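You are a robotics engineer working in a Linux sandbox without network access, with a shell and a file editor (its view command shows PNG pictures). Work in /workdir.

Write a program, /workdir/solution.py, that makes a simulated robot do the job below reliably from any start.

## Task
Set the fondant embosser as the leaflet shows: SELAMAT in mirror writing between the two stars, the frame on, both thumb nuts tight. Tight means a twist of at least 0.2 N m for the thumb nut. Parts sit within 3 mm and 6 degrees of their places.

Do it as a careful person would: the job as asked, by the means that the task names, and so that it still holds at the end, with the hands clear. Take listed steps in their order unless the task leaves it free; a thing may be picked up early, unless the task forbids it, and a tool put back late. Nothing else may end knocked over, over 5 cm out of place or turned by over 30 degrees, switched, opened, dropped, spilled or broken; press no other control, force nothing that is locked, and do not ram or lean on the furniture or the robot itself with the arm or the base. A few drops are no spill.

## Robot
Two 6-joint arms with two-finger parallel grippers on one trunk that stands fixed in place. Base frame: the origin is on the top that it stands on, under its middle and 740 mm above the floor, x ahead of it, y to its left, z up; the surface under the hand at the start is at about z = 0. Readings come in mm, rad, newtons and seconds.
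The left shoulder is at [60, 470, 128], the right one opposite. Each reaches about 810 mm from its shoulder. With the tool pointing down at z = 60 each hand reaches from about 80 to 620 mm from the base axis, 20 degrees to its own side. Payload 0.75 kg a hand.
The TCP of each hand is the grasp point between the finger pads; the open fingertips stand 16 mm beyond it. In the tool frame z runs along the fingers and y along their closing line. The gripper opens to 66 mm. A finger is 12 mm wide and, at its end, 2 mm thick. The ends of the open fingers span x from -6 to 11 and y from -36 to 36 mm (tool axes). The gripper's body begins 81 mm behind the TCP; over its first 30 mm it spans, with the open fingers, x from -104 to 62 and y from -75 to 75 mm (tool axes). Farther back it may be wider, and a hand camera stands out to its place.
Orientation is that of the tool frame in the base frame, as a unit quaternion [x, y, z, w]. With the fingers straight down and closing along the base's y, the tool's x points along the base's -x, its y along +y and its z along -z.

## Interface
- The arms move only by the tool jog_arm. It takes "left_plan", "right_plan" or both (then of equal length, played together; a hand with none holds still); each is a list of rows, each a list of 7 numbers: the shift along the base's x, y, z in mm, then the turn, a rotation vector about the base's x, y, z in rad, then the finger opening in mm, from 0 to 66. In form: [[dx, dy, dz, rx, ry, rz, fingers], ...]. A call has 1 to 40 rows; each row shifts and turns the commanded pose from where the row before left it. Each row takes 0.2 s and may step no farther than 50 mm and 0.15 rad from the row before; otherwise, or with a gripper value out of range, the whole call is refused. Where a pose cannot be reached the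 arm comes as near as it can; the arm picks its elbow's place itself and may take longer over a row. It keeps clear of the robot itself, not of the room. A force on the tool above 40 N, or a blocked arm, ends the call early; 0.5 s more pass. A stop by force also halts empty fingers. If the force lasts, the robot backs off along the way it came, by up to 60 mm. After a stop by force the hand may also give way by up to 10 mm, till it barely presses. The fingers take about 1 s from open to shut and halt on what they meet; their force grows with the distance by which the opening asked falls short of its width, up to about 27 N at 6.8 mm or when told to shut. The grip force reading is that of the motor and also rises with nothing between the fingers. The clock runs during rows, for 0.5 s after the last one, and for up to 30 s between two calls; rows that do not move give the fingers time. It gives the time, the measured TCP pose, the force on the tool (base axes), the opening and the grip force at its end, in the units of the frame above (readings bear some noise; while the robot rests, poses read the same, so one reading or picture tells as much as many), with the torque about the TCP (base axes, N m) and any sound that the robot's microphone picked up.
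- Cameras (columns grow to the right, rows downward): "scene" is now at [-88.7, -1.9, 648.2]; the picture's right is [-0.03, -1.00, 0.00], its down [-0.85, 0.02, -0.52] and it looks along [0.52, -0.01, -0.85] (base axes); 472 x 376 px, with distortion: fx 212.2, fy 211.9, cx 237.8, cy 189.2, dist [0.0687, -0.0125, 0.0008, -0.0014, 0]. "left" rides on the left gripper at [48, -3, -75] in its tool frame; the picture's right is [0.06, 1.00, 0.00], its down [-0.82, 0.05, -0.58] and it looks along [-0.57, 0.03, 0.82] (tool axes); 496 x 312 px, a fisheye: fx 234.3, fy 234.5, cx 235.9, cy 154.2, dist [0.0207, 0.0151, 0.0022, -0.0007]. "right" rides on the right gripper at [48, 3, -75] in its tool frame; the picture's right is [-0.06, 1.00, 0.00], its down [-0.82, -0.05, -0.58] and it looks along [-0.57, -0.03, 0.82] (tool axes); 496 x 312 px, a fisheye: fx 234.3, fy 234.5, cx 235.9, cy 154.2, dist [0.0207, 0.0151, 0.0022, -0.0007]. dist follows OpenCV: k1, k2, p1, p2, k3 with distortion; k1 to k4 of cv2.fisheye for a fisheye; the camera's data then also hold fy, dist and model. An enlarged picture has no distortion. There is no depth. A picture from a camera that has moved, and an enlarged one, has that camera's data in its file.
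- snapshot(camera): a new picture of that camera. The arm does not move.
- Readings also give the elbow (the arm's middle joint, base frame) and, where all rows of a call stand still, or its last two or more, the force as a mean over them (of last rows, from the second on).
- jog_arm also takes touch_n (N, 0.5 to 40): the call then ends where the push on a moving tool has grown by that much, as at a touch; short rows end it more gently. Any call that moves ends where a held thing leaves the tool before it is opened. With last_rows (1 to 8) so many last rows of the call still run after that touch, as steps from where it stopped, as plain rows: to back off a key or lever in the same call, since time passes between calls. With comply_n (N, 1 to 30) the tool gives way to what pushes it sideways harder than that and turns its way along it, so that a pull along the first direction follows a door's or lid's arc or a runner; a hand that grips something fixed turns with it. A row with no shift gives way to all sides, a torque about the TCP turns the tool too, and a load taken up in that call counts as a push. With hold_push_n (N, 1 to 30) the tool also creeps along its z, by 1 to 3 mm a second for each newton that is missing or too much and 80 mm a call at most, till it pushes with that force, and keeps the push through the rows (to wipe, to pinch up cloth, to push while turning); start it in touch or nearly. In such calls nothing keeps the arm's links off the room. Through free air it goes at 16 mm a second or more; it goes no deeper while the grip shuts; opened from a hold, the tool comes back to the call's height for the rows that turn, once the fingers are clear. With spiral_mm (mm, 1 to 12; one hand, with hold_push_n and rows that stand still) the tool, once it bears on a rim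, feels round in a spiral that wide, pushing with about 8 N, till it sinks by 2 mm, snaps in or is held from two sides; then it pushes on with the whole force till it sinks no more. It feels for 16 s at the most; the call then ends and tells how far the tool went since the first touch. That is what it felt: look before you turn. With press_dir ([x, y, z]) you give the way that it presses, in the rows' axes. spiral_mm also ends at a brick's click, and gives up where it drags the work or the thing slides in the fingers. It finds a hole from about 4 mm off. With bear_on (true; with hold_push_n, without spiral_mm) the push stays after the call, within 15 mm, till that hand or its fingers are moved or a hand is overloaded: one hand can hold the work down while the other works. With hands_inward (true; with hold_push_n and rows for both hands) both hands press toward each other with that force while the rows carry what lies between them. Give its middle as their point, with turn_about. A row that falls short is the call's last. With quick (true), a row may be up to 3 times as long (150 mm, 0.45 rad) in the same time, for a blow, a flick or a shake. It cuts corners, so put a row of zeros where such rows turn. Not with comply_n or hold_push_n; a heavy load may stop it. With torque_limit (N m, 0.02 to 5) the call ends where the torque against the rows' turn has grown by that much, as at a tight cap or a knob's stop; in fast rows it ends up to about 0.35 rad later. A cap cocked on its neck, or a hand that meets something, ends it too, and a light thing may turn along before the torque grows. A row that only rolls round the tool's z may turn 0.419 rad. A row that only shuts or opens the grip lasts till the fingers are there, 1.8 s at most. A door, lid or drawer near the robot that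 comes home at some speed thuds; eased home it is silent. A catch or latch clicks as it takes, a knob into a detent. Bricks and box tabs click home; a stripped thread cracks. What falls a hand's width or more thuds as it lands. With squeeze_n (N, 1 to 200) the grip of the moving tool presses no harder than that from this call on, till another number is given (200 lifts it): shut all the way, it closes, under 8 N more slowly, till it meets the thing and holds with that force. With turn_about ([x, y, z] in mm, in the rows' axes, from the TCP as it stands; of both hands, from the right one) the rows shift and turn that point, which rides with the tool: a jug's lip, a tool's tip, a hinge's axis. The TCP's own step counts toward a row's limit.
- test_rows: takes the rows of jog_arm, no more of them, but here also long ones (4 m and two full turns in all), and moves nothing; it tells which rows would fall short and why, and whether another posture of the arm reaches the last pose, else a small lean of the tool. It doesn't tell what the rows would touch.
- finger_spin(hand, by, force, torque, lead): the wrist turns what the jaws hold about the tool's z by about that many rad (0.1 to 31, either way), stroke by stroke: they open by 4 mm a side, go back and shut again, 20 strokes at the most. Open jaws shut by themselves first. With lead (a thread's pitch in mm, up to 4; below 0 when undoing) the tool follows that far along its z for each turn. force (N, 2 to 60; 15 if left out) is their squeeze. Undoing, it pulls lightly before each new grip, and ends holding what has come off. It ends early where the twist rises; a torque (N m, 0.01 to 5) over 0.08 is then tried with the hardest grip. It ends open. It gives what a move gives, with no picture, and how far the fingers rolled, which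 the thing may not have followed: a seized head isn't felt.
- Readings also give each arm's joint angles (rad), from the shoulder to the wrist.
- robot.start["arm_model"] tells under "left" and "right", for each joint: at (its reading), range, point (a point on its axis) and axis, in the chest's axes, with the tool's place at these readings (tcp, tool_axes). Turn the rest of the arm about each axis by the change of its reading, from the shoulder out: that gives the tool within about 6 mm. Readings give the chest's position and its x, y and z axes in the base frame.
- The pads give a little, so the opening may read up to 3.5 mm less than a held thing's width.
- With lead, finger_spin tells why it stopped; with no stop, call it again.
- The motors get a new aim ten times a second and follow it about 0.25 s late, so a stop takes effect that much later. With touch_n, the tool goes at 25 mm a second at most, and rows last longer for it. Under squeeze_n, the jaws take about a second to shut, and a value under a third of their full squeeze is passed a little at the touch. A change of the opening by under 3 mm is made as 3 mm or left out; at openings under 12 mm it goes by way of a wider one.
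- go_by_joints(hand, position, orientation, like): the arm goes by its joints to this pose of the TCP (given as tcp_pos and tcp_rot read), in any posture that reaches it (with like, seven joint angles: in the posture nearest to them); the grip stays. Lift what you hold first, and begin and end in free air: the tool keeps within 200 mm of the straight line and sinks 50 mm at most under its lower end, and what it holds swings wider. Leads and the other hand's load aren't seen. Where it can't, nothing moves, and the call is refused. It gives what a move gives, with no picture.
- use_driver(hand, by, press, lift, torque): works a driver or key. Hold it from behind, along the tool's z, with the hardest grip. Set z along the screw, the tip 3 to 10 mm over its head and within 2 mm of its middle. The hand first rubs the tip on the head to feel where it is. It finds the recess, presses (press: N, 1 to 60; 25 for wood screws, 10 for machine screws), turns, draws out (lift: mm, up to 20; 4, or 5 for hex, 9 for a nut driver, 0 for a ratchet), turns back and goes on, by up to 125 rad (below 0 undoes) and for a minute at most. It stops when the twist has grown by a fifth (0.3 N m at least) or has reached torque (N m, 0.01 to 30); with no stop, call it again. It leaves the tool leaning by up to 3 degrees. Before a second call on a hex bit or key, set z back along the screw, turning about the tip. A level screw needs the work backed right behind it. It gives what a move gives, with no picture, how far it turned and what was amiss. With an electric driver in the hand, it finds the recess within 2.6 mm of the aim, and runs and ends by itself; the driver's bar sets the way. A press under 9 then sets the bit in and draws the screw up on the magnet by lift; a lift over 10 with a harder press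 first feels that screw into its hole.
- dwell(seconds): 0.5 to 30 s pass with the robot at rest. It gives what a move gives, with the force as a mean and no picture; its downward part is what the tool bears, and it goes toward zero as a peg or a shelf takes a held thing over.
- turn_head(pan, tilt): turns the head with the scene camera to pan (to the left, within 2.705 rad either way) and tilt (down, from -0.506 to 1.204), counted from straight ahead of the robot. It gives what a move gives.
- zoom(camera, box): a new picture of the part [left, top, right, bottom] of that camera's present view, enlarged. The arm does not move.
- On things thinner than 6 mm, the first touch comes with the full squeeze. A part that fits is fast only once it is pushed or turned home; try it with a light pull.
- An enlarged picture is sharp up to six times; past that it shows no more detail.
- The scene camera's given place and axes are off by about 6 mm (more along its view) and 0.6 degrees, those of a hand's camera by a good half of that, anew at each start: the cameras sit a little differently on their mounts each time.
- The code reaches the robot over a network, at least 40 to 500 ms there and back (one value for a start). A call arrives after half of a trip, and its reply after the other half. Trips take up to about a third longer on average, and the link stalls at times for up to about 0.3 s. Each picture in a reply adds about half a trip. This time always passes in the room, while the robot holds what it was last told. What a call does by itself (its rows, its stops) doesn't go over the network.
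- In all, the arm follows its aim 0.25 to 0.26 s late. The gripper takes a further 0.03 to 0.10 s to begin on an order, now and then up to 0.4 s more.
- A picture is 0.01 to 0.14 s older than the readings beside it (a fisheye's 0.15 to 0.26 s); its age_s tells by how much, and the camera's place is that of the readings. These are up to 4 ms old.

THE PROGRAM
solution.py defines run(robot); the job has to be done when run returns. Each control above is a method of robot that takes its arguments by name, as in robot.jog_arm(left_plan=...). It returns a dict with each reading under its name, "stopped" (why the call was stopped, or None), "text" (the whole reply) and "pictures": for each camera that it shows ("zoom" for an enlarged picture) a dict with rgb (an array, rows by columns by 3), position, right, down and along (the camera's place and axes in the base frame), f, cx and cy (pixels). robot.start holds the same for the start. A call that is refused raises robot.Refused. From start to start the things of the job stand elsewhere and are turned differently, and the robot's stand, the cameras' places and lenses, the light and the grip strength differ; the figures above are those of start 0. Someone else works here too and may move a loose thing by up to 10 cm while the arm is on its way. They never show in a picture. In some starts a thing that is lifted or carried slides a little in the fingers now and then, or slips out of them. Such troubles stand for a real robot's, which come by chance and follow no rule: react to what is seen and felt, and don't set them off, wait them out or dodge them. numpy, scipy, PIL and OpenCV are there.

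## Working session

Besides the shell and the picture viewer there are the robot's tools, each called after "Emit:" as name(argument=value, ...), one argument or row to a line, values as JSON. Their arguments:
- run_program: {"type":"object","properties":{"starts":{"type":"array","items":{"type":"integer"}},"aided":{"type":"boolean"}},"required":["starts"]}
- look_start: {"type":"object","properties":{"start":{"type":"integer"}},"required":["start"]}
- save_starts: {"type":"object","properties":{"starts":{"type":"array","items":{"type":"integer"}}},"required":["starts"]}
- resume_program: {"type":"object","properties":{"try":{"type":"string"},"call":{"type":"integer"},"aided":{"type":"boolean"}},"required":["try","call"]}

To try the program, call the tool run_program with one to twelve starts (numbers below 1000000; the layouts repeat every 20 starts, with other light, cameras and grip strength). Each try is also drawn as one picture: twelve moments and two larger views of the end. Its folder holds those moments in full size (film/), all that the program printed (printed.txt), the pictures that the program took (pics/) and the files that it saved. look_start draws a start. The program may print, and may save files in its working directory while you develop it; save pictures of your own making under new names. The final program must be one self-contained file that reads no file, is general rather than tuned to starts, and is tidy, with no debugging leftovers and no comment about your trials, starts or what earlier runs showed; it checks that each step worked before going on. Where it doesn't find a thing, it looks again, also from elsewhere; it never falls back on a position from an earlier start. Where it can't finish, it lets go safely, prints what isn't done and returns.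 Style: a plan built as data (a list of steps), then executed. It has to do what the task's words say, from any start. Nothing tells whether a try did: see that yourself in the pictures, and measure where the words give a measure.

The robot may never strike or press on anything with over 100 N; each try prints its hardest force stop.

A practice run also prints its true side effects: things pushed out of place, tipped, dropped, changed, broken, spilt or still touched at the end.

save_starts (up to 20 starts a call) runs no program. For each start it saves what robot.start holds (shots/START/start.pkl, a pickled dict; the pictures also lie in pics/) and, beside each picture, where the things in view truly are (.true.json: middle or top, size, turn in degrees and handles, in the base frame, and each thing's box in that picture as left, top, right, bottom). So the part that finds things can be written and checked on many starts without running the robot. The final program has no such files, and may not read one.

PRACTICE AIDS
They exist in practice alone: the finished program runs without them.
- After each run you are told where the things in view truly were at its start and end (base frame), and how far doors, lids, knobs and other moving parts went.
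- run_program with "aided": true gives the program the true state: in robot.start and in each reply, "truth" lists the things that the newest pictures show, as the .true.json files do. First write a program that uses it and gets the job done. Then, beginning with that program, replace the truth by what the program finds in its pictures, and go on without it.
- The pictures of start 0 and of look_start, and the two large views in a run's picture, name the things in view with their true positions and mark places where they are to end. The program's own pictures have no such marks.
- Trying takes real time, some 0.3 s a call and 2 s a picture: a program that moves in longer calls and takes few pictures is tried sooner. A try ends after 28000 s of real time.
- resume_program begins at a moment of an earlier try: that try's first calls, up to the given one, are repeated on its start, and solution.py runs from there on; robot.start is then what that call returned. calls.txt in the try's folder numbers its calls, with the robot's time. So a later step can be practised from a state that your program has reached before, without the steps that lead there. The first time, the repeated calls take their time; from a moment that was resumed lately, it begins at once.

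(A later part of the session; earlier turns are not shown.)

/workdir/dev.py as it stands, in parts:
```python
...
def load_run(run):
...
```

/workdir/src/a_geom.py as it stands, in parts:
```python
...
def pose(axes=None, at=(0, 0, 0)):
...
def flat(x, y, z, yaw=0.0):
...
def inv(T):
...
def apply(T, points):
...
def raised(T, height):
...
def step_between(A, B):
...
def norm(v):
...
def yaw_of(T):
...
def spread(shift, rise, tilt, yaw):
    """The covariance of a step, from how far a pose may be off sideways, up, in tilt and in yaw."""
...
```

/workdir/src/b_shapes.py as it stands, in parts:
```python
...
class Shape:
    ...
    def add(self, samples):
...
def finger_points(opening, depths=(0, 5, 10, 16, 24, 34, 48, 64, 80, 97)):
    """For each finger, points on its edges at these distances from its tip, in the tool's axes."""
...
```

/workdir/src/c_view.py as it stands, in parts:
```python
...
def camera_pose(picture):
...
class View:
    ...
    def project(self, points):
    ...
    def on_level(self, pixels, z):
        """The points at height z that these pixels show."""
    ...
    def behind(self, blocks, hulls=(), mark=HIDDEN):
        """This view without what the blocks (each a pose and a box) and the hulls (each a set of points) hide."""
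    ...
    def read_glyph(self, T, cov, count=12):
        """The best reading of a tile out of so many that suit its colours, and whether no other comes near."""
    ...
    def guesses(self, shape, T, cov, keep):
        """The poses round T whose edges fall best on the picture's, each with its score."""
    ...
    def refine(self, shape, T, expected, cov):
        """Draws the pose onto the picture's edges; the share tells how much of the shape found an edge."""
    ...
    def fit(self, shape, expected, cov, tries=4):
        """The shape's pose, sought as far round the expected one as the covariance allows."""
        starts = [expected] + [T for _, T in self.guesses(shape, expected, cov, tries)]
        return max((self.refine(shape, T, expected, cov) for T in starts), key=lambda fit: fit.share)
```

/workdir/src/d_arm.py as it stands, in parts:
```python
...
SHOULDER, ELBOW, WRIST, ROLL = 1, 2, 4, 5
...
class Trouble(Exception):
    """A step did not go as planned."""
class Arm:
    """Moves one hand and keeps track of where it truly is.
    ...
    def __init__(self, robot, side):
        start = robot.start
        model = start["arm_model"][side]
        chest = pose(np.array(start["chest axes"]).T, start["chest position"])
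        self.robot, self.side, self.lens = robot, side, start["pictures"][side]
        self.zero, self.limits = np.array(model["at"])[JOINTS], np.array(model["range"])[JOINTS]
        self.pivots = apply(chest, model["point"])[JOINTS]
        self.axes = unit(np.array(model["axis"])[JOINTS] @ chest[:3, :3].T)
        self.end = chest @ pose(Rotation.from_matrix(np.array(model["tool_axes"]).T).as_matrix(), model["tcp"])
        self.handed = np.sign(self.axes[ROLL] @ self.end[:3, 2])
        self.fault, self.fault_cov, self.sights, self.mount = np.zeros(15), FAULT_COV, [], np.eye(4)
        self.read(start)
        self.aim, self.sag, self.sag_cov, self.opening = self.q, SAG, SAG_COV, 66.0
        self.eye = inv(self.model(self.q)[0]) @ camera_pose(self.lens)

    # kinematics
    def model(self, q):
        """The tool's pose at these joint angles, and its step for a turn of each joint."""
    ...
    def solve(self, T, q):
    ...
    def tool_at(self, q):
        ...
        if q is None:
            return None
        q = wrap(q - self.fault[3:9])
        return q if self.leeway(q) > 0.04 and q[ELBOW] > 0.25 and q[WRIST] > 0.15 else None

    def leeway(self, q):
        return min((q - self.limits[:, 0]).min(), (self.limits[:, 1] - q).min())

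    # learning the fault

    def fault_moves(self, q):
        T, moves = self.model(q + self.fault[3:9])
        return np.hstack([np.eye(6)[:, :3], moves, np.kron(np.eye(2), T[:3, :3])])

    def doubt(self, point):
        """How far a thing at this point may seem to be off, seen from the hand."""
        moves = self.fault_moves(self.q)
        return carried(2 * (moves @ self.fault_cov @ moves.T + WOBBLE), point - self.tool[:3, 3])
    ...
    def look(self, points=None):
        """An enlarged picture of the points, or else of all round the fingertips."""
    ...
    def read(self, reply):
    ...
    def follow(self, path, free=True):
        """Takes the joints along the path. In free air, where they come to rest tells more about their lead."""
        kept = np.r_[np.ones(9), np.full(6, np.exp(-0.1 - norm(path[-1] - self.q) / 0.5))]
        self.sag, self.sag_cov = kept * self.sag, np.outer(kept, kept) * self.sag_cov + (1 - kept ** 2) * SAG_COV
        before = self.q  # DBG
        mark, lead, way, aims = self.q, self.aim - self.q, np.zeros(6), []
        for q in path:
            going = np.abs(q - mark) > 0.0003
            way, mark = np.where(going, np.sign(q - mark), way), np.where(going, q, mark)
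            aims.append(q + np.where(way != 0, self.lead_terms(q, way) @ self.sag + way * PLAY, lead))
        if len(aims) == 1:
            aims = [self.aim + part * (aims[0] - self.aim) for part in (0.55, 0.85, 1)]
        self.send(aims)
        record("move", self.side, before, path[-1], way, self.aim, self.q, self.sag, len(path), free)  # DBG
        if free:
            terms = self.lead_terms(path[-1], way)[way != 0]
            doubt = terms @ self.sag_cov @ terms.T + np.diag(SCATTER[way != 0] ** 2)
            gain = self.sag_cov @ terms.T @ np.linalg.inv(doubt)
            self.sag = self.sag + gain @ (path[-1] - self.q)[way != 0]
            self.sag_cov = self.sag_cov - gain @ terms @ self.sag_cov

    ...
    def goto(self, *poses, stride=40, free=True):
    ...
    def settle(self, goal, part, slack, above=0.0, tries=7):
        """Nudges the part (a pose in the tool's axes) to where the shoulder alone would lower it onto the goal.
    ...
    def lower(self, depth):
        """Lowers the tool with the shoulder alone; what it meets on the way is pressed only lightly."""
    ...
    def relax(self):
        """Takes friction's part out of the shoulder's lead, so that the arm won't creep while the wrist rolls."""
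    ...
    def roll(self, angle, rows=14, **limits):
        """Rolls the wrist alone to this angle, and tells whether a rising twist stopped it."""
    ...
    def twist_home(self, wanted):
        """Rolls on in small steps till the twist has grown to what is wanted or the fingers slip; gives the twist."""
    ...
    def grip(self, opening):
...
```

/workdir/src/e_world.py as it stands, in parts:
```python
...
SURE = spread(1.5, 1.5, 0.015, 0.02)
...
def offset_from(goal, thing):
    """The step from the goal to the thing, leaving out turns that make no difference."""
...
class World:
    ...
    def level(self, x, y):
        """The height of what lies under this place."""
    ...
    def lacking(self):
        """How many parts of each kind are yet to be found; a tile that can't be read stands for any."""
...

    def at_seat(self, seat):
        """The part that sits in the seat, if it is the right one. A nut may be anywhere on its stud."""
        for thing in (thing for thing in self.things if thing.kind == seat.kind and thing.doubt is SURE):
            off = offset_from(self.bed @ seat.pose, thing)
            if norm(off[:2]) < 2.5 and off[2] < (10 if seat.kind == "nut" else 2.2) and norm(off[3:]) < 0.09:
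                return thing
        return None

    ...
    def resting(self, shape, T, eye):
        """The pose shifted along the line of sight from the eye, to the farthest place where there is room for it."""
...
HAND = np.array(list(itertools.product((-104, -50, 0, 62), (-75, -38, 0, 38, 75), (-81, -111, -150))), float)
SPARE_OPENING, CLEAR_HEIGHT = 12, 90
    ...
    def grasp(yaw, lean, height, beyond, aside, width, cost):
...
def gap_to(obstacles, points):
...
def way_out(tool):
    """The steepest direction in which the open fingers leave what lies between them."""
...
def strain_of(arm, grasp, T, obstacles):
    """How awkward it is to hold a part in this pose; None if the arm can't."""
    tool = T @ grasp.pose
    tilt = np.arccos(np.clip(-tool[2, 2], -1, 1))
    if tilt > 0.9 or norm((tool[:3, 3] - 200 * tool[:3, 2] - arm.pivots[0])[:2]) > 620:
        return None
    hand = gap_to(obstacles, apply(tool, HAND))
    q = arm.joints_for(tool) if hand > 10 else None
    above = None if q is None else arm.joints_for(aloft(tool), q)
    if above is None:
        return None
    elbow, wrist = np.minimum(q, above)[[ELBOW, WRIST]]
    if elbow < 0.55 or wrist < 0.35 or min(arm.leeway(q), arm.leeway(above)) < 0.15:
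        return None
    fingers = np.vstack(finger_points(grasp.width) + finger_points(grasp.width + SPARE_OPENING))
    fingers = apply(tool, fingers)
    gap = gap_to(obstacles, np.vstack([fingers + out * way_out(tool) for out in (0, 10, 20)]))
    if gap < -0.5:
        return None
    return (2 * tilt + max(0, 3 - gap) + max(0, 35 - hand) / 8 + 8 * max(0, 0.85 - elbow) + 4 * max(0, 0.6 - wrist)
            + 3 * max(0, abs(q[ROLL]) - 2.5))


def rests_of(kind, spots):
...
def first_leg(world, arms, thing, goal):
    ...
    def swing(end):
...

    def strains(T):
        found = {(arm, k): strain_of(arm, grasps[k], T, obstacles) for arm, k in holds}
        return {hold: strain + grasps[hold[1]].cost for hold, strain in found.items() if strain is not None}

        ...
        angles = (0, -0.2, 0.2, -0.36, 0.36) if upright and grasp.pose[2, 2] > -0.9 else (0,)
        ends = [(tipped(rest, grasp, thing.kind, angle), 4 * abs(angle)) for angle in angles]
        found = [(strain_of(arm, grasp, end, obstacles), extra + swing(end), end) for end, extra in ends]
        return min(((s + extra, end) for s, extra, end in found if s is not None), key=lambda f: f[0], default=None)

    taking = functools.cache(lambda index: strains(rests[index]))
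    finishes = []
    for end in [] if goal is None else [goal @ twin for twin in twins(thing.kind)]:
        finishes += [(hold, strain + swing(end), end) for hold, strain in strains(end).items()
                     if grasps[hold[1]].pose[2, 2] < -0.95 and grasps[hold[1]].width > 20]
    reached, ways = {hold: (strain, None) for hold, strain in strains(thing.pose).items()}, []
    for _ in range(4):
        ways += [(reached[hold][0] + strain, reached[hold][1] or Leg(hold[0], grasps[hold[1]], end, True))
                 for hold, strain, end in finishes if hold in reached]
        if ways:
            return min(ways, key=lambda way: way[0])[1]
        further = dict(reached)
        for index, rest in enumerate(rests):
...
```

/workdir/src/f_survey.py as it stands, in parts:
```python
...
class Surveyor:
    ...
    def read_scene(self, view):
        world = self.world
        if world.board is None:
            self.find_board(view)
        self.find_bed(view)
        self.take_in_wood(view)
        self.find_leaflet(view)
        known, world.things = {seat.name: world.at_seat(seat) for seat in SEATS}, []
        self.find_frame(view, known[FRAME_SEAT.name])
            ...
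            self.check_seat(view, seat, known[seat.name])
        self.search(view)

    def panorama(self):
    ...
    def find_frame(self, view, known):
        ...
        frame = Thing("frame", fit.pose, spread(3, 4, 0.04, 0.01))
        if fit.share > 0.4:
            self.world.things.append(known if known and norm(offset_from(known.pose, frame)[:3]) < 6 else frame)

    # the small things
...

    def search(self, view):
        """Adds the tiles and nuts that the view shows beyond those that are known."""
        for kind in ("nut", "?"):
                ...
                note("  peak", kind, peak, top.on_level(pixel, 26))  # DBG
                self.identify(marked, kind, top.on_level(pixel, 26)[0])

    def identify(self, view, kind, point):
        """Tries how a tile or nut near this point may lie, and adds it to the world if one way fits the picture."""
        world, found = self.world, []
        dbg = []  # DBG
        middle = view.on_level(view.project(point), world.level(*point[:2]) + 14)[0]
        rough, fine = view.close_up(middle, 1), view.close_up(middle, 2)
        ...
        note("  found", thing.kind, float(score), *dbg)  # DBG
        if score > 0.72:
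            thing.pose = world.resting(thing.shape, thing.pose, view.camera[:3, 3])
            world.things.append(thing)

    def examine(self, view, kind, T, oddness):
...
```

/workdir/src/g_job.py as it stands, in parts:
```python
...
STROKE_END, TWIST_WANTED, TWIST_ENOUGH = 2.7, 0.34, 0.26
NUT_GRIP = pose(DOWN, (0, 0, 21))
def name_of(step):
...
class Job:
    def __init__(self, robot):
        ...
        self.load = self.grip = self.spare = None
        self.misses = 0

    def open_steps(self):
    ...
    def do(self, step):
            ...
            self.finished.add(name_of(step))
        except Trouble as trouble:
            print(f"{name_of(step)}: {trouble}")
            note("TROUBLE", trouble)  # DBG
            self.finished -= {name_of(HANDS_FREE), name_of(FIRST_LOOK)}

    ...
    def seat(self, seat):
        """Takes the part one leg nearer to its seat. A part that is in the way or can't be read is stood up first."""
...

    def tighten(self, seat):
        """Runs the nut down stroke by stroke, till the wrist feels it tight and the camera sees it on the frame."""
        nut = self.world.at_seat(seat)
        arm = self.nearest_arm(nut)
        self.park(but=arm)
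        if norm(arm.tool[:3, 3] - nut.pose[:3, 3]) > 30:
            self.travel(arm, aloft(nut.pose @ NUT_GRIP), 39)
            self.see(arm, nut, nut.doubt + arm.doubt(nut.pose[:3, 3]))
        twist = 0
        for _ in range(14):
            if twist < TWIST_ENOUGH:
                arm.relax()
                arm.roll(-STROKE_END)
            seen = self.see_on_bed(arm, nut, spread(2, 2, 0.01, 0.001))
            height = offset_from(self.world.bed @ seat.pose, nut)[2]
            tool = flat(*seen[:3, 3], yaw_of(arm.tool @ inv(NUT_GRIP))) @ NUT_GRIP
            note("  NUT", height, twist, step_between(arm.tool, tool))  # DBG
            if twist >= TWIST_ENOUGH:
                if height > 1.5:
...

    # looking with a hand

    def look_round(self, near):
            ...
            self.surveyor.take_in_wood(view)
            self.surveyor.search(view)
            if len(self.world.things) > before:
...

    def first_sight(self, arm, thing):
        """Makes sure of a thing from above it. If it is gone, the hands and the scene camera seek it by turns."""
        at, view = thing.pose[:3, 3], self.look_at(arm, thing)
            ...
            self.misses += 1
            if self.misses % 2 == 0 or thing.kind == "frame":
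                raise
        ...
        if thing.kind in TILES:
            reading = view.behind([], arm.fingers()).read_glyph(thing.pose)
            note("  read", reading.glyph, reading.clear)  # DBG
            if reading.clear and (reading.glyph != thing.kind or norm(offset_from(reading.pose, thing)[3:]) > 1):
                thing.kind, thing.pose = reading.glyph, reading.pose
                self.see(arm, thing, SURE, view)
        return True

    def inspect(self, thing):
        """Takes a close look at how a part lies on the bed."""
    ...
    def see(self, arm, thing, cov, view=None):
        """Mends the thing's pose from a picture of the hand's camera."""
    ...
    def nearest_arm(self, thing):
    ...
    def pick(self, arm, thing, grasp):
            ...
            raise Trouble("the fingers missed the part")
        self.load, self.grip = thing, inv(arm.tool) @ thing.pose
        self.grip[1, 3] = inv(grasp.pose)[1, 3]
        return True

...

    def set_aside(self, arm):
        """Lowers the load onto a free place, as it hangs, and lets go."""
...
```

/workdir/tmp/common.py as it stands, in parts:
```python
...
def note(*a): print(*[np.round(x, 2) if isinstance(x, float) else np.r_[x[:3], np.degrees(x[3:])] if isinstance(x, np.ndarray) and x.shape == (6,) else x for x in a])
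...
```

```bash
cd /workdir; python3 - <<'E'
def sub(p,*pairs):
    s=open(p).read()
    for a,b in pairs:
        assert s.count(a)==1,(p,a,s.count(a))
        s=s.replace(a,b)
    open(p,'w').write(s)
open('edit.py','w').write('''def sub(p,*pairs):
    p='/workdir/src/'+p; s=open(p).read()
    for a,b in pairs:
        assert s.count(a)==1,(p,a,s.count(a))
        s=s.replace(a,b)
    open(p,'w').write(s)
def between(p,a,b,new):
    p='/workdir/src/'+p; s=open(p).read(); i=s.index(a); j=s.index(b,i) if b else len(s)
    open(p,'w').write(s[:i]+new+s[j:])
''')
from edit import *
sub('c_view.py',('''        starts = [expected] + [T for _, T in self.guesses(shape, expected, cov, tries)]
        return max((self.refine(shape, T, expected, cov) for T in starts), key=lambda fit: fit.share)''',
'''        def merit(fit):
            step = step_between(expected, fit.pose)
            return fit.share - min(0.1, 0.004 * step @ np.linalg.solve(cov, step))

        starts = [expected] + [T for _, T in self.guesses(shape, expected, cov, tries)]
        return max((self.refine(shape, T, expected, cov) for T in starts), key=merit)'''))
sub('d_arm.py',
('''        self.eye = inv(self.model(self.q)[0]) @ camera_pose(self.lens)
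''','''        self.eye, self.mishaps = inv(self.model(self.q)[0]) @ camera_pose(self.lens), []
'''),
('''    # learning the fault
''','''    def foot_gap(self, q, points):
        """How far these points of the hand keep from the arm's own foot and column."""
        points = apply(self.model(q)[0], points)
        return np.min(np.linalg.norm((points - self.pivots[0])[:, :2], axis=1) - np.where(points[:, 2] < 80, 128, 42))

    # learning the fault
'''),
('''        if free:
            terms''','''        if free and norm(step_between(self.tool, self.tool_at(path[-1])) * (1, 1, 1, 150, 150, 150)) > 25:
            raise Trouble(f"the {self.side} arm fell short of its place")
        if free:
            terms'''))
sub('e_world.py',
('''    fingers = np.vstack(finger_points(grasp.width) + finger_points(grasp.width + SPARE_OPENING))
    fingers = apply(tool, fingers)
    gap = gap_to(obstacles, np.vstack([fingers + out * way_out(tool) for out in (0, 10, 20)]))
    if gap < -0.5:
        return None
    return (2 * tilt + max(0, 3 - gap) + max(0, 35 - hand) / 8 + 8 * max(0, 0.85 - elbow) + 4 * max(0, 0.6 - wrist)
            + 3 * max(0, abs(q[ROLL]) - 2.5))
''','''    fingers = np.vstack(finger_points(grasp.width) + finger_points(grasp.width + SPARE_OPENING))
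    gap = gap_to(obstacles, np.vstack([apply(tool, fingers) + out * way_out(tool) for out in (0, 10, 20)]))
    foot = arm.foot_gap(q, np.vstack([HAND, fingers]))
    if gap < -0.5 or foot < -12:
        return None
    mishaps = sum(norm(step_between(tool, other) / (30, 30, 150, 0.2, 0.2, 0.2)) < 1 for other in arm.mishaps)
    return (2 * tilt + max(0, 3 - gap) + max(0, 35 - hand) / 8 + 8 * max(0, 0.85 - elbow) + 4 * max(0, 0.6 - wrist)
            + 3 * max(0, abs(q[ROLL]) - 2.5) + max(0, 10 - foot) / 2 + 3 * mishaps)
'''),
('''    """How awkward it is to hold a part in this pose; None if the arm can't."""''',
'''    """How awkward it is to hold a part in this pose, the more so if that went wrong before; None if the arm can't."""'''),
('''    def strains(T):
''','''    def blindness(grasp, end):
        """The hand's camera should look toward the bed's middle, so that much of the bed shows."""
        inward = (world.bed - end)[:2, 3]
        return (norm(inward) + inward @ (end @ grasp.pose)[:2, 0]) / 92

    def strains(T):
'''),
('''        finishes += [(hold, strain + swing(end), end) for hold, strain in strains(end).items()
                     if grasps''','''        finishes += [(hold, strain + swing(end) + blindness(grasps[hold[1]], end), end)
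                     for hold, strain in strains(end).items() if grasps'''),
('''    def at_seat(self, seat):''','''    def rename(self, thing, glyph):
        """If that makes one too many of the glyph, another tile was misread from afar."""
        thing.kind = glyph
        for other in self.things:
            if other is not thing and other.kind == glyph and other.doubt is not SURE and self.lacking()[glyph] < 0:
                other.kind = "?"

    def at_seat(self, seat):'''))
sub('f_survey.py',
('''        if fit.share > 0.4:
            self.world.things.append(known if known and norm(offset_from(known.pose, frame)[:3]) < 6 else frame)
''','''        same = known and norm(np.diff(view.project(np.array([known.pose[:3, 3], fit.pose[:3, 3]])), axis=0)) < 14
        if fit.share > 0.4:
            self.world.things.append(known if same else frame)
'''),
('''        self.search(view)
''','''        self.search(view, 0.72)
'''),
('''    def search(self, view):
        """Adds the tiles and nuts that the view shows beyond those that are known."""''',
'''    def search(self, view, least):
        """Adds the tiles and nuts beyond the known ones that the view shows with at least this score."""'''),
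('''                self.identify(marked, kind, top.on_level(pixel, 26)[0])
''','''                score, thing = self.identify(marked, kind, top.on_level(pixel, 26)[0])
                if score > least:
                    thing.pose = self.world.resting(thing.shape, thing.pose, view.camera[:3, 3])
                    self.world.things.append(thing)
'''),
('''        """Tries how a tile or nut near this point may lie, and adds it to the world if one way fits the picture."""
        world, found = self.world, []
''','''        """Tries how a tile or nut near this point may lie; gives the way that fits best, and its score."""
        found = []
'''),
('''world.level(*point[:2]) + 14)[0]''','''self.world.level(*point[:2]) + 14)[0]'''),
('''        if score > 0.72:
            thing.pose = world.resting(thing.shape, thing.pose, view.camera[:3, 3])
            world.things.append(thing)
''','''        return score, thing
'''))
between('g_job.py','    def tighten(self','    # looking with a hand','''    def tighten(self, seat):
        """Runs the nut down stroke by stroke till the wrist feels it tight, and sees that it bears on the frame."""
        nut = self.world.at_seat(seat)
        arm = self.nearest_arm(nut)
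        if norm(arm.tool[:3, 3] - nut.pose[:3, 3]) > 30:
            self.inspect(nut)
        for _ in range(14):
            if seat.name in self.tight or nut not in self.world.things:
                break
            if self.stroke(arm, nut) >= TWIST_ENOUGH:
                self.tight.add(seat.name)
        self.inspect(nut)
        note("  NUT END", offset_from(self.world.bed @ seat.pose, nut))  # DBG
        if seat.name not in self.tight or offset_from(self.world.bed @ seat.pose, nut)[2] > 2:
            self.tight.discard(seat.name)
            raise Trouble("the nut is not tight on the frame")

''')
sub('g_job.py',
('''    def set_aside(self, arm):''','''    def stroke(self, arm, nut):
        """Takes the nut anew and turns it for as far as the wrist goes; gives the twist with which it came to a stop."""
        arm.relax()
        arm.roll(-STROKE_END)
        self.see(arm, nut, spread(2, 2, 0.01, 0.001), arm.look())
        tool = flat(*nut.pose[:3, 3], yaw_of(arm.tool @ inv(NUT_GRIP))) @ NUT_GRIP
        note("  NUT", nut.pose[:3, 3], step_between(arm.tool, tool))  # DBG
        arm.opening = 39.0
        if norm(arm.tool[:3, 3] - tool[:3, 3]) > 8:
            arm.goto(raised(tool, 2), stride=10)
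        arm.settle(tool, np.eye(4), (0.8, 1.2, 0.025, 1), tries=5)
        arm.grip(0)
        arm.lower(1)
        twist = arm.twist_home(TWIST_WANTED) if arm.roll(STROKE_END, 40, torque_limit=0.15) else 0
        arm.grip(39)
        return twist

    def set_aside(self, arm):'''),
('''        self.misses = 0
''','''        self.misses, self.tight = 0, set()
'''),
('''        except Trouble as trouble:
            print(f"{name_of(step)}: {trouble}")
''','''        except (Trouble, self.surveyor.robot.Refused) as trouble:
            print(f"{name_of(step)}: {trouble}")
            for arm in self.out:
                arm.mishaps.append(arm.tool_at(arm.aim))
'''),
('''            self.surveyor.search(view)''','''            self.surveyor.search(view, 1.1)'''),
('''the hands and the scene camera seek it by turns''','''the scene camera and the hands seek it by turns'''),
('''            if self.misses % 2 == 0 or thing.kind == "frame":''','''            if self.misses % 2 or thing.kind == "frame":'''),
('''            reading = view.behind([], arm.fingers()).read_glyph(thing.pose)
            note("  read", reading.glyph, reading.clear)  # DBG
            if reading.clear and (reading.glyph != thing.kind or norm(offset_from(reading.pose, thing)[3:]) > 1):
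                thing.kind, thing.pose = reading.glyph, reading.pose
                self.see(arm, thing, SURE, view)
''','''            reading, clear = view.behind([], arm.fingers()).read_glyph(thing.pose, SURE)
            note("  read", reading.kind, clear)  # DBG
            if clear and (reading.kind != thing.kind or norm(offset_from(reading.pose, thing)[3:]) > 1):
                self.world.rename(thing, reading.kind)
                thing.pose = reading.pose
                self.see(arm, thing, SURE, view)
'''),
('''        self.load, self.grip = thing, inv(arm.tool) @ thing.pose
''','''        self.load, self.grip, self.misses = thing, inv(arm.tool) @ thing.pose, 0
'''))
E
python3 build.py dev; cat > tmp/t5.py <<'E'
from common import *
import json
# plan every tile of every layout from the truth
for k in map(int,sys.argv[1:]):
    st=pickle.load(open(f'/workdir/shots/{k}/start.pkl','rb'))
    class Rb: start=st
    arms=[Arm(Rb,s) for s in('left','right')]
    tr=json.load(open(f'/workdir/shots/{k}/pics/000_scene.true.json'))['things']
    print(k,[(t['name'][7:8],t['centre'],t['yaw'],t['tilt']) for t in tr if t.get('tilt',0)>5 and 'leaflet' not in t['name']])
E
cd tmp; python3 t5.py $(seq 0 19)
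```

```text
1790 lines
0 []
1 []
2 []
3 [('t', [162.0, -291.0, 20.0], -117.0, 33), ('s', [501.0, 231.0, 10.0], -5.0, 90)]
4 []
5 [('a', [158.0, 130.0, 19.0], 77.0, 27)]
6 [('t', [143.0, -322.0, 10.0], -145.0, 90), ('a', [145.0, 161.0, 10.0], 52.0, 90)]
7 [('l', [145.0, 148.0, 10.0], 156.0, 90), ('t', [157.0, -271.0, 19.0], 81.0, 29), ('l', [141.0, 28.0, 10.0], -39.0, 90)]
8 [('t', [161.0, -298.0, 19.0], 90.0, 34)]
9 []
10 [('t', [159.0, -325.0, 10.0], 17.0, 90)]
11 []
12 []
13 []
14 [('l', [159.0, 84.0, 19.0], -130.0, 29)]
15 [('a', [160.0, 211.0, 19.0], 89.0, 33)]
16 []
17 [('e', [506.0, 298.0, 10.0], 135.0, 90)]
18 [('l', [156.0, -134.0, 18.0], -101.0, 28)]
19 []
```

Emit:
run_program(
  starts=[6,7,10,17,0,5],
  aided=true,
)

```text
start 6: the program ran to its end; ended at 1244 s after 578 calls; force stops 0; side effects: none; picture: runs/035_start6/film.png
truly, at the start (base frame, mm): star tile middle [230.0, 154.0, 26.0], turned 67.0 degrees; letter t tile middle [143.0, -322.0, 10.0], turned -145.0 degrees; letter a tile middle [372.0, 154.0, 26.0], turned 105.0 degrees; letter m tile middle [368.0, -247.0, 26.0], turned -173.0 degrees; letter a tile middle [145.0, 161.0, 10.0], turned 52.0 degrees; letter l tile middle [228.0, -359.0, 26.0], turned -70.0 degrees; letter e tile middle [460.0, 203.0, 26.0], turned -29.0 degrees; letter s tile middle [333.0, 302.0, 26.0], turned -75.0 degrees; star tile middle [316.0, -333.0, 26.0], turned -138.0 degrees; clamp frame middle [425.0, -35.0, 28.0], turned -90.0 degrees; thumb nut middle [425.0, -245.0, 24.0], turned 180.0 degrees; thumb nut middle [425.0, -310.0, 24.0], turned 180.0 degrees; embosser bed middle [305.0, -35.0, 34.0], turned -90.0 degrees; embosser work board middle [325.0, -35.0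, 12.0], turned -90.0 degrees; fondant embosser leaflet middle [628.0, -102.0, 133.0], turned -86.0 degrees
truly, at the end (base frame, mm): star tile middle [305.0, 63.0, 38.0], turned 90.0 degrees; letter t tile middle [305.0, 39.0, 38.0], turned -90.0 degrees; letter a tile middle [305.0, 14.0, 38.0], turned -90.0 degrees; letter m tile middle [305.0, -11.0, 38.0], turned -90.0 degrees; letter a tile middle [305.0, -35.0, 38.0], turned -90.0 degrees; letter l tile middle [305.0, -60.0, 38.0], turned -90.0 degrees; letter e tile middle [305.0, -84.0, 38.0], turned -90.0 degrees; letter s tile middle [305.0, -109.0, 38.0], turned -90.0 degrees; star tile middle [305.0, -133.0, 38.0], turned -90.0 degrees; clamp frame middle [305.0, -35.0, 35.0], turned -90.0 degrees; thumb nut middle [305.0, 103.0, 55.0], turned 165.0 degrees; thumb nut middle [425.0, -310.0, 24.0], turned 180.0 degrees; embosser bed middle [305.0, -35.0, 34.0], turned -90.0 degrees
seat the T in pocket 2: the fingers missed the part
seat the T in pocket 2: the part is not where it was
seat the T in pocket 2: the fingers missed the part
seat the T in pocket 2: the fingers missed the part
tighten the left thumb nut: the left arm fell short of its place
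free_hands both hands: the left arm fell short of its place
free_hands both hands: the left arm fell short of its place
free_hands both hands: the left arm fell short of its place
free_hands both hands: the left arm fell short of its place
free_hands both hands: the left arm fell short of its place
free_hands both hands: the left arm fell short of its place
free_hands both hands: the left arm fell short of its place
free_hands both hands: the left arm fell short of its place
free_hands both hands: the left arm fell short of its place
free_hands both hands: the left arm fell short of its place
free_hands both hands: the left arm fell short of its place
free_hands both hands: the left arm fell short of its place
free_hands both hands: the left arm fell short of its place
free_hands both hands: the left arm fell short of its place
free_hands both hands: the left arm fell short of its place
free_hands both hands: the left arm fell short of its place
free_hands both hands: the left arm fell short of its place
free_hands both hands: the left arm fell short of its place
free_hands both hands: the left arm fell short of its place
free_hands both hands: the left arm fell short of its place
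free_hands both hands: the left arm fell short of its place
free_hands both hands: the left arm fell short of its place
free_hands both hands: the left arm fell short of its place
free_hands both hands: the left arm fell short of its place
free_hands both hands: the left arm fell short of its place
free_hands both hands: the left arm fell short of its place
free_hands both hands: the left arm fell short of its place
free_hands both hands: the left arm fell short of its place
free_hands both hands: the left arm fell short of its place
free_hands both hands: the left arm fell short of its place
free_hands both hands: the left arm fell short of its place
free_hands both hands: the left arm fell short of its place
Not done: free_hands both hands; survey the parts; tighten the left thumb nut; seat the right thumb nut; tighten the right thumb nut; survey the finished embosser
calls 578 pictures 184 cpu 271

start 7: the program ran to its end; ended at 1075 s after 562 calls; force stops 0; side effects: none; picture: runs/035_start7/film.png
truly, at the start (base frame, mm): star tile middle [145.0, 148.0, 10.0], turned 156.0 degrees; letter t tile middle [157.0, -271.0, 19.0], turned 81.0 degrees; letter a tile middle [388.0, 153.0, 26.0], turned -28.0 degrees; letter m tile middle [316.0, -240.0, 26.0], turned 81.0 degrees; letter a tile middle [201.0, -61.0, 26.0], turned -125.0 degrees; letter l tile middle [141.0, 28.0, 10.0], turned -39.0 degrees; letter e tile middle [289.0, 271.0, 26.0], turned -170.0 degrees; letter s tile middle [451.0, 257.0, 26.0], turned 154.0 degrees; star tile middle [301.0, -340.0, 26.0], turned 90.0 degrees; clamp frame middle [425.0, -35.0, 28.0], turned -90.0 degrees; thumb nut middle [425.0, -245.0, 24.0], turned 180.0 degrees; thumb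 nut middle [431.0, -317.0, 24.0], turned 104.0 degrees; embosser bed middle [305.0, -35.0, 34.0], turned -90.0 degrees; embosser work board middle [325.0, -35.0, 12.0], turned -90.0 degrees; fondant embosser leaflet middle [596.0, 8.0, 133.0], turned -90.0 degrees
truly, at the end (base frame, mm): star tile middle [305.0, 63.0, 38.0], turned 90.0 degrees; letter t tile middle [305.0, 38.0, 38.0], turned -90.0 degrees; letter a tile middle [305.0, -35.0, 38.0], turned -90.0 degrees; letter m tile middle [305.0, -11.0, 38.0], turned -90.0 degrees; letter a tile middle [305.0, 14.0, 38.0], turned -90.0 degrees; letter l tile middle [306.0, -60.0, 38.0], turned -90.0 degrees; letter e tile middle [305.0, -84.0, 38.0], turned -90.0 degrees; letter s tile middle [305.0, -109.0, 38.0], turned 90.0 degrees; star tile middle [305.0, -134.0, 38.0], turned 90.0 degrees; clamp frame middle [305.0, -34.0, 35.0], turned -90.0 degrees; thumb nut middle [305.0, 103.0, 49.0], turned 145.0 degrees; thumb nut middle [305.0, -173.0, 55.0], turned 91.0 degrees; embosser bed middle [305.0, -35.0, 34.0], turned -90.0 degrees; embosser work board middle [325.0, -35.0, 12.0], turned -90.0 degrees; fondant embosser leaflet middle [596.0, 8.0, 133.0], turned -90.0 degrees
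tighten the right thumb nut: the right arm fell short of its place
free_hands both hands: the right arm can't reach its place
free_hands both hands: the right arm can't reach its place
free_hands both hands: the right arm can't reach its place
free_hands both hands: the right arm can't reach its place
free_hands both hands: the right arm can't reach its place
free_hands both hands: the right arm can't reach its place
free_hands both hands: the right arm can't reach its place
free_hands both hands: the right arm can't reach its place
free_hands both hands: the right arm can't reach its place
free_hands both hands: the right arm can't reach its place
free_hands both hands: the right arm can't reach its place
free_hands both hands: the right arm can't reach its place
free_hands both hands: the right arm can't reach its place
free_hands both hands: the right arm can't reach its place
free_hands both hands: the right arm can't reach its place
free_hands both hands: the right arm can't reach its place
free_hands both hands: the right arm can't reach its place
free_hands both hands: the right arm can't reach its place
free_hands both hands: the right arm can't reach its place
free_hands both hands: the right arm can't reach its place
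free_hands both hands: the right arm can't reach its place
free_hands both hands: the right arm can't reach its place
free_hands both hands: the right arm can't reach its place
free_hands both hands: the right arm can't reach its place
free_hands both hands: the right arm can't reach its place
free_hands both hands: the right arm can't reach its place
free_hands both hands: the right arm can't reach its place
free_hands both hands: the right arm can't reach its place
free_hands both hands: the right arm can't reach its place
free_hands both hands: the right arm can't reach its place
free_hands both hands: the right arm can't reach its place
free_hands both hands: the right arm can't reach its place
free_hands both hands: the right arm can't reach its place
free_hands both hands: the right arm can't reach its place
free_hands both hands: the right arm can't reach its place
free_hands both hands: the right arm can't reach its place
Not done: free_hands both hands; survey the parts; tighten the right thumb nut; survey the finished embosser
calls 562 pictures 159 cpu 112

start 10: the program ran to its end; ended at 1073 s after 548 calls; force stops 0; side effects: none; picture: runs/035_start10/film.png
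truly, at the start (base frame, mm): star tile middle [214.0, 88.0, 26.0], turned 114.0 degrees; letter t tile middle [159.0, -325.0, 10.0], turned 17.0 degrees; letter a tile middle [376.0, 164.0, 26.0], turned -109.0 degrees; letter m tile middle [345.0, -245.0, 26.0], turned -93.0 degrees; letter a tile middle [185.0, 284.0, 26.0], turned -68.0 degrees; letter l tile middle [205.0, -177.0, 26.0], turned 158.0 degrees; letter e tile middle [416.0, 238.0, 26.0], turned 131.0 degrees; letter s tile middle [352.0, 205.0, 26.0], turned 104.0 degrees; star tile middle [327.0, -407.0, 26.0], turned -157.0 degrees; clamp frame middle [425.0, -35.0, 28.0], turned -90.0 degrees; thumb nut middle [425.0, -245.0, 24.0], turned 180.0 degrees; thumb nut middle [440.0, -296.0, 24.0], turned 134.0 degrees; embosser bed middle [305.0, -35.0, 34.0], turned -90.0 degrees; embosser work board middle [325.0, -35.0, 12.0], turned -90.0 degrees; fondant embosser leaflet middle [613.0, -152.0, 133.0], turned -83.0 degrees
truly, at the end (base frame, mm): star tile middle [305.0, 63.0, 38.0], turned 90.0 degrees; letter t tile middle [305.0, 38.0, 38.0], turned -90.0 degrees; letter a tile middle [305.0, 14.0, 38.0], turned -91.0 degrees; letter m tile middle [305.0, -11.0, 38.0], turned -90.0 degrees; letter a tile middle [305.0, -35.0, 38.0], turned -90.0 degrees; letter l tile middle [305.0, -60.0, 38.0], turned -90.0 degrees; letter e tile middle [305.0, -84.0, 38.0], turned -90.0 degrees; letter s tile middle [305.0, -109.0, 38.0], turned 90.0 degrees; star tile middle [305.0, -134.0, 38.0], turned -90.0 degrees; clamp frame middle [305.0, -35.0, 35.0], turned -90.0 degrees; thumb nut middle [305.0, 103.0, 55.0], turned 166.0 degrees; thumb nut middle [440.0, -296.0, 24.0], turned 134.0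 degrees; embosser bed middle [305.0, -35.0, 34.0], turned -90.0 degrees; embosser work board middle [325.0, -35.0, 12.0], turned -90.0 degrees; fondant embosser leaflet middle [613.0, -152.0, 133.0], turned -83.0 degrees
seat the T in pocket 2: the fingers missed the part
seat the T in pocket 2: the fingers missed the part
seat the T in pocket 2: the fingers missed the part
seat the T in pocket 2: the fingers missed the part
seat the frame: the right arm stopped: stopped in row 4 (right hand): the held thing left the tool; the commanded pose is now the measured one
tighten the left thumb nut: the left arm fell short of its place
free_hands both hands: the left arm can't reach its place
free_hands both hands: the left arm can't reach its place
free_hands both hands: the left arm can't reach its place
free_hands both hands: the left arm can't reach its place
free_hands both hands: the left arm can't reach its place
free_hands both hands: the left arm can't reach its place
free_hands both hands: the left arm can't reach its place
free_hands both hands: the left arm can't reach its place
free_hands both hands: the left arm can't reach its place
free_hands both hands: the left arm can't reach its place
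free_hands both hands: the left arm can't reach its place
free_hands both hands: the left arm can't reach its place
free_hands both hands: the left arm can't reach its place
free_hands both hands: the left arm can't reach its place
free_hands both hands: the left arm can't reach its place
free_hands both hands: the left arm can't reach its place
free_hands both hands: the left arm can't reach its place
free_hands both hands: the left arm can't reach its place
free_hands both hands: the left arm can't reach its place
free_hands both hands: the left arm can't reach its place
free_hands both hands: the left arm can't reach its place
free_hands both hands: the left arm can't reach its place
free_hands both hands: the left arm can't reach its place
free_hands both hands: the left arm can't reach its place
free_hands both hands: the left arm can't reach its place
free_hands both hands: the left arm can't reach its place
free_hands both hands: the left arm can't reach its place
free_hands both hands: the left arm can't reach its place
free_hands both hands: the left arm can't reach its place
free_hands both hands: the left arm can't reach its place
free_hands both hands: the left arm can't reach its place
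Not done: free_hands both hands; survey the parts; tighten the left thumb nut; seat the right thumb nut; tighten the right thumb nut; survey the finished embosser
calls 548 pictures 198 cpu 180

start 17: the program ran to its end; ended at 933 s after 466 calls; force stops 0; side effects: none; picture: runs/035_start17/film.png
truly, at the start (base frame, mm): star tile middle [177.0, 102.0, 26.0], turned 175.0 degrees; letter t tile middle [219.0, -22.0, 26.0], turned 82.0 degrees; letter a tile middle [301.0, 231.0, 26.0], turned 94.0 degrees; letter m tile middle [330.0, -176.0, 26.0], turned 179.0 degrees; letter a tile middle [234.0, 126.0, 26.0], turned -20.0 degrees; letter l tile middle [201.0, -161.0, 26.0], turned 38.0 degrees; letter e tile middle [506.0, 298.0, 10.0], turned 135.0 degrees; letter s tile middle [399.0, 374.0, 26.0], turned 55.0 degrees; star tile middle [442.0, -357.0, 26.0], turned 81.0 degrees; clamp frame middle [425.0, 15.0, 28.0], turned -90.0 degrees; thumb nut middle [429.0, -176.0, 24.0], turned -136.0 degrees; thumb nut middle [425.0, -241.0, 24.0], turned 60.0 degrees; embosser bed middle [305.0, 15.0, 34.0], turned -90.0 degrees; embosser work board middle [325.0, 15.0, 12.0], turned -90.0 degrees; fondant embosser leaflet middle [602.0, 54.0, 133.0], turned -94.0 degrees
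truly, at the end (base frame, mm): star tile middle [305.0, 113.0, 38.0], turned 90.0 degrees; letter t tile middle [305.0, 88.0, 38.0], turned -90.0 degrees; letter a tile middle [305.0, 15.0, 38.0], turned -90.0 degrees; letter m tile middle [306.0, 40.0, 38.0], turned -90.0 degrees; letter a tile middle [305.0, 64.0, 38.0], turned -91.0 degrees; letter l tile middle [306.0, -10.0, 38.0], turned -90.0 degrees; letter e tile middle [508.0, 300.0, 10.0], turned 153.0 degrees; letter s tile middle [399.0, 374.0, 26.0], turned 55.0 degrees; star tile middle [442.0, -357.0, 26.0], turned 81.0 degrees; clamp frame middle [425.0, 15.0, 28.0], turned -90.0 degrees; thumb nut middle [429.0, -176.0, 24.0], turned -136.0 degrees; thumb nut middle [425.0, -241.0, 24.0], turned 60.0 degrees
seat the L in pocket 6: the part is not where it was
seat the E in pocket 7: the fingers missed the part
seat the E in pocket 7: the fingers missed the part
seat the E in pocket 7: the fingers missed the part
seat the E in pocket 7: the fingers missed the part
seat the E in pocket 7: the fingers missed the part
seat the E in pocket 7: the fingers missed the part
seat the E in pocket 7: the fingers missed the part
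seat the E in pocket 7: the fingers missed the part
seat the E in pocket 7: the fingers missed the part
seat the E in pocket 7: the fingers missed the part
seat the E in pocket 7: the fingers missed the part
seat the E in pocket 7: the fingers missed the part
Not done: seat the E in pocket 7; seat the S in pocket 8; seat the * in pocket 9; survey the row of tiles; seat the frame; seat the left thumb nut; tighten the left thumb nut; seat the right thumb nut; tighten the right thumb nut; survey the finished embosser
calls 466 pictures 225 cpu 301

start 0: the program ran to its end; ended at 987 s after 541 calls; force stops 0; side effects: none; picture: runs/035_start0/film.png
truly, at the start (base frame, mm): star tile middle [230.0, 268.0, 26.0], turned 48.0 degrees; letter t tile middle [239.0, -301.0, 26.0], turned 96.0 degrees; letter a tile middle [428.0, 157.0, 26.0], turned -172.0 degrees; letter m tile middle [352.0, -236.0, 26.0], turned -39.0 degrees; letter a tile middle [191.0, 4.0, 26.0], turned 34.0 degrees; letter l tile middle [188.0, -104.0, 26.0], turned 164.0 degrees; letter e tile middle [389.0, 216.0, 26.0], turned -17.0 degrees; letter s tile middle [366.0, 272.0, 26.0], turned 110.0 degrees; star tile middle [368.0, -285.0, 26.0], turned -92.0 degrees; clamp frame middle [425.0, -35.0, 28.0], turned -90.0 degrees; thumb nut middle [425.0, -245.0, 24.0], turned 180.0 degrees; thumb nut middle [425.0, -310.0, 24.0], turned 180.0 degrees; embosser bed middle [305.0, -35.0, 34.0], turned -90.0 degrees; embosser work board middle [325.0, -35.0, 12.0], turned -90.0 degrees; fondant embosser leaflet middle [642.0, -19.0, 133.0], turned -89.0 degrees
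truly, at the end (base frame, mm): star tile middle [305.0, 63.0, 38.0], turned 90.0 degrees; letter t tile middle [305.0, 38.0, 38.0], turned -90.0 degrees; letter a tile middle [305.0, -35.0, 38.0], turned -90.0 degrees; letter m tile middle [305.0, -11.0, 38.0], turned -90.0 degrees; letter a tile middle [305.0, 14.0, 38.0], turned -90.0 degrees; letter l tile middle [305.0, -60.0, 38.0], turned -90.0 degrees; letter e tile middle [305.0, -85.0, 38.0], turned -90.0 degrees; letter s tile middle [305.0, -109.0, 38.0], turned 90.0 degrees; star tile middle [305.0, -134.0, 38.0], turned -90.0 degrees; clamp frame middle [306.0, -36.0, 35.0], turned -90.0 degrees; thumb nut middle [305.0, 103.0, 49.0], turned 156.0 degrees; thumb nut middle [305.0, -173.0, 55.0], turned -166.0 degrees; embosser bed middle [305.0, -35.0, 34.0], turned -90.0 degrees; embosser work board middle [325.0, -35.0, 12.0], turned -90.0 degrees; fondant embosser leaflet middle [642.0, -19.0, 133.0], turned -89.0 degrees
seat the E in pocket 7: the part is not where it was
tighten the right thumb nut: the right arm fell short of its place
free_hands both hands: the right arm can't reach its place
free_hands both hands: the right arm can't reach its place
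free_hands both hands: the right arm can't reach its place
free_hands both hands: the right arm can't reach its place
free_hands both hands: the right arm can't reach its place
free_hands both hands: the right arm can't reach its place
free_hands both hands: the right arm can't reach its place
free_hands both hands: the right arm can't reach its place
free_hands both hands: the right arm can't reach its place
free_hands both hands: the right arm can't reach its place
free_hands both hands: the right arm can't reach its place
free_hands both hands: the right arm can't reach its place
free_hands both hands: the right arm can't reach its place
free_hands both hands: the right arm can't reach its place
free_hands both hands: the right arm can't reach its place
free_hands both hands: the right arm can't reach its place
free_hands both hands: the right arm can't reach its place
free_hands both hands: the right arm can't reach its place
free_hands both hands: the right arm can't reach its place
free_hands both hands: the right arm can't reach its place
free_hands both hands: the right arm can't reach its place
free_hands both hands: the right arm can't reach its place
free_hands both hands: the right arm can't reach its place
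free_hands both hands: the right arm can't reach its place
free_hands both hands: the right arm can't reach its place
free_hands both hands: the right arm can't reach its place
free_hands both hands: the right arm can't reach its place
free_hands both hands: the right arm can't reach its place
free_hands both hands: the right arm can't reach its place
free_hands both hands: the right arm can't reach its place
free_hands both hands: the right arm can't reach its place
free_hands both hands: the right arm can't reach its place
free_hands both hands: the right arm can't reach its place
free_hands both hands: the right arm can't reach its place
free_hands both hands: the right arm can't reach its place
Not done: free_hands both hands; survey the parts; tighten the right thumb nut; survey the finished embosser
calls 541 pictures 166 cpu 89

start 5: the program ran to its end; ended at 876 s after 466 calls; force stops 0; side effects: none; picture: runs/035_start5/film.png
truly, at the start (base frame, mm): star tile middle [242.0, 301.0, 26.0], turned 173.0 degrees; letter t tile middle [186.0, -279.0, 26.0], turned -146.0 degrees; letter a tile middle [371.0, 36.0, 26.0], turned -173.0 degrees; letter m tile middle [315.0, -249.0, 26.0], turned 8.0 degrees; letter a tile middle [158.0, 130.0, 19.0], turned 77.0 degrees; letter l tile middle [212.0, -383.0, 26.0], turned 150.0 degrees; letter e tile middle [289.0, 265.0, 26.0], turned 93.0 degrees; letter s tile middle [322.0, 217.0, 26.0], turned 56.0 degrees; star tile middle [288.0, -390.0, 26.0], turned -28.0 degrees; clamp frame middle [425.0, -35.0, 28.0], turned -90.0 degrees; thumb nut middle [425.0, -245.0, 24.0], turned 180.0 degrees; thumb nut middle [425.0, -310.0, 24.0], turned 180.0 degrees; embosser bed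 middle [305.0, -35.0, 34.0], turned -90.0 degrees; embosser work board middle [325.0, -35.0, 12.0], turned -90.0 degrees; fondant embosser leaflet middle [612.0, -69.0, 133.0], turned -95.0 degrees
truly, at the end (base frame, mm): star tile middle [305.0, 63.0, 38.0], turned 90.0 degrees; letter t tile middle [305.0, 38.0, 38.0], turned -90.0 degrees; letter a tile middle [305.0, 14.0, 38.0], turned -90.0 degrees; letter m tile middle [306.0, -12.0, 38.0], turned -90.0 degrees; letter a tile middle [306.0, -36.0, 38.0], turned -91.0 degrees; letter l tile middle [306.0, -61.0, 38.0], turned -90.0 degrees; letter e tile middle [305.0, -84.0, 38.0], turned -90.0 degrees; letter s tile middle [305.0, -109.0, 38.0], turned 90.0 degrees; star tile middle [305.0, -134.0, 38.0], turned -90.0 degrees; clamp frame middle [305.0, -35.0, 35.0], turned -90.0 degrees; thumb nut middle [305.0, 102.0, 49.0], turned 133.0 degrees; thumb nut middle [305.0, -174.0, 55.0], turned -179.0 degrees; embosser bed middle [305.0, -36.0, 34.0], turned -90.0 degrees; embosser work board middle [325.0, -35.0, 12.0], turned -90.0 degrees; fondant embosser leaflet middle [612.0, -69.0, 133.0], turned -95.0 degrees
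tighten the right thumb nut: the right arm fell short of its place
free_hands both hands: the right arm can't reach its place
free_hands both hands: the right arm can't reach its place
free_hands both hands: the right arm can't reach its place
free_hands both hands: the right arm can't reach its place
free_hands both hands: the right arm can't reach its place
free_hands both hands: the right arm can't reach its place
free_hands both hands: the right arm can't reach its place
free_hands both hands: the right arm can't reach its place
free_hands both hands: the right arm can't reach its place
free_hands both hands: the right arm can't reach its place
free_hands both hands: the right arm can't reach its place
free_hands both hands: the right arm can't reach its place
free_hands both hands: the right arm can't reach its place
free_hands both hands: the right arm can't reach its place
free_hands both hands: the right arm can't reach its place
free_hands both hands: the right arm can't reach its place
free_hands both hands: the right arm can't reach its place
free_hands both hands: the right arm can't reach its place
free_hands both hands: the right arm can't reach its place
free_hands both hands: the right arm can't reach its place
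free_hands both hands: the right arm can't reach its place
free_hands both hands: the right arm can't reach its place
free_hands both hands: the right arm can't reach its place
free_hands both hands: the right arm can't reach its place
free_hands both hands: the right arm can't reach its place
free_hands both hands: the right arm can't reach its place
free_hands both hands: the right arm can't reach its place
free_hands both hands: the right arm can't reach its place
free_hands both hands: the right arm can't reach its place
free_hands both hands: the right arm can't reach its place
free_hands both hands: the right arm can't reach its place
free_hands both hands: the right arm can't reach its place
free_hands both hands: the right arm can't reach its place
free_hands both hands: the right arm can't reach its place
free_hands both hands: the right arm can't reach its place
free_hands both hands: the right arm can't reach its place
Not done: free_hands both hands; survey the parts; tighten the right thumb nut; survey the finished embosser
calls 466 pictures 126 cpu 81
```

```bash
cd /workdir; cat >> src/z_debug.py <<'E'
_print, _said = print, set()
def print(*a):
    line = " ".join(map(str, a))[:150]
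    if line not in _said: _print(line)
    _said.add(line)
E
grep -n "STEP tighten the right" -B3 -A12 runs/035_start5/notes.txt | cut -c1-200 | head -24;  grep -n "STEP seat the E" -A8 runs/035_start17/notes.txt | cut -c1-170 | head -44; cd tmp; cat > t6.py <<'E'
from common import *
run=sys.argv[1]; a,b=map(int,sys.argv[2:4])
for e in load_run(run):
    if e[0]=='call' and a<=e[1]<=b and e[2]=='jog_arm':
        r=e[4]; s='left' if 'left_plan' in e[3] else 'right'; P=np.array(e[3][s+'_plan'])
        print(e[1],s,len(P),P[:,:6].sum(0),P[-1,6],'->',r[s+'_tcp_pos'],np.round(r[s+'_joint angles'],2),r[s+'_gripper_width'],r[s+'_contact_force'],r['stopped'] or '')
E
```

```text
391-  see nut 460 0.78 [-0.26 -0.47 -3.28  1.01 -0.55 -0.01]
392-  bed 460 0.75 [ 0.29  0.45  0.1  -0.01  0.32 -0.09]
393-  SEATED [-0.84 -0.96  6.48  0.35  0.19 -0.  ]
394:STEP tighten the right thumb nut 460 866.2
395-  roll -2.7 [ 311.16 -177.94   68.48] 38.8 0.1 -0.04 [([305.0, -174.0, 55.0], -179.0)]
396-  see nut 463 0.76 [-0.05  1.26 -0.08 -0.12  0.08 -0.  ]
397-  NUT [ 309.88 -176.7    45.39] [-1.28  1.24 -2.09  2.1   0.26 -0.  ]
398-TROUBLE the right arm fell short of its place
399-STEP free_hands both hands 466 876.3
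400-TROUBLE the right arm can't reach its place
401-STEP free_hands both hands 466 876.3
402-TROUBLE the right arm can't reach its place
403-STEP free_hands both hands 466 876.3
404-TROUBLE the right arm can't reach its place
405-STEP free_hands both hands 466 876.3
406-TROUBLE the right arm can't reach its place
194:STEP seat the E in pocket 7 195 392.7
195-leg ? left False [512.17 306.74  10.53] tilt 88.3 [ 221.51 -121.51   24.  ] lean 115.0 26
196-  see ? 199 0.8 [-2.4   3.47 -0.83 -0.62  0.25 -0.01]
197-  read E False
198-  see ? 201 0.83 [ 0.32 -0.48 -0.79 -0.28 -0.49 -0.02]
199-  settle 1 0.64 [ 0.02 -0.39 -0.   -0.32 -0.74 -0.21]
200-  settle 1 0.76 [-0.05 -0.88  0.11  0.08 -0.41  0.09]
201-  width 31.7
202-TROUBLE the fingers missed the part
--
224:STEP seat the E in pocket 7 219 433.3
225-leg ? left False [513.15 308.05  10.56] tilt 88.24 [ 221.51 -121.51   24.  ] lean 115.0 26
226-  see ? 221 0.8 [-2.23  3.58 -0.86 -0.5   0.27 -0.2 ]
227-  read E False
228-  see ? 223 0.83 [ 0.1  -0.36 -0.47 -0.29 -0.45 -0.03]
229-  settle 1 0.97 [-1.27 -0.3  -0.82  0.15 -0.11 -0.16]
230-  settle 1 0.42 [ 0.39 -0.48  0.71  0.11  0.06 -0.13]
231-  width 32.0
232-TROUBLE the fingers missed the part
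--
254:STEP seat the E in pocket 7 241 478.7
255-leg ? left False [513.22 308.47  10.66] tilt 88.24 [ 221.51 -121.51   24.  ] lean 115.0 26
256-  see ? 243 0.8 [-1.95  3.55 -0.83 -0.56  0.29 -0.12]
257-  read E False
258-  see ? 245 0.83 [-0.05 -0.45 -0.78 -0.3  -0.49 -0.01]
259-  settle 1 0.91 [ 0.43 -0.59 -1.2  -0.44 -0.63  0.13]
260-  settle 1 0.46 [-0.61 -0.07 -0.31  0.22  0.07 -0.02]
261-  width 31.5
262-TROUBLE the fingers missed the part
--
284:STEP seat the E in pocket 7 263 523.4
285-leg ? left False [513.77 309.29  10.39] tilt 88.25 [ 221.51 -121.51   24.  ] lean 115.0 26
286-  see ? 265 0.8 [-2.44  3.36 -0.76 -0.58  0.34 -0.06]
287-  read E False
288-  see ? 267 0.83 [ 0.2  -0.33 -0.28 -0.29 -0.45 -0.01]
289-  settle 1 0.7 [-0.47 -0.35 -0.08 -0.36 -0.62 -0.09]
290-  settle 1 0.51 [-0.4   0.32  0.23  0.31 -0.08  0.  ]
291-  width 31.2
292-TROUBLE the fingers missed the part
--
314:STEP seat the E in pocket 7 285 568.4
315-leg ? left False [513.97 309.04  10.7 ] tilt 88.38 [ 221.51 -121.51   24.  ] lean 115.0 26
316-  see ? 287 0.8 [-2.03  3.56 -1.   -0.68  0.22 -0.16]
317-  read E False
```

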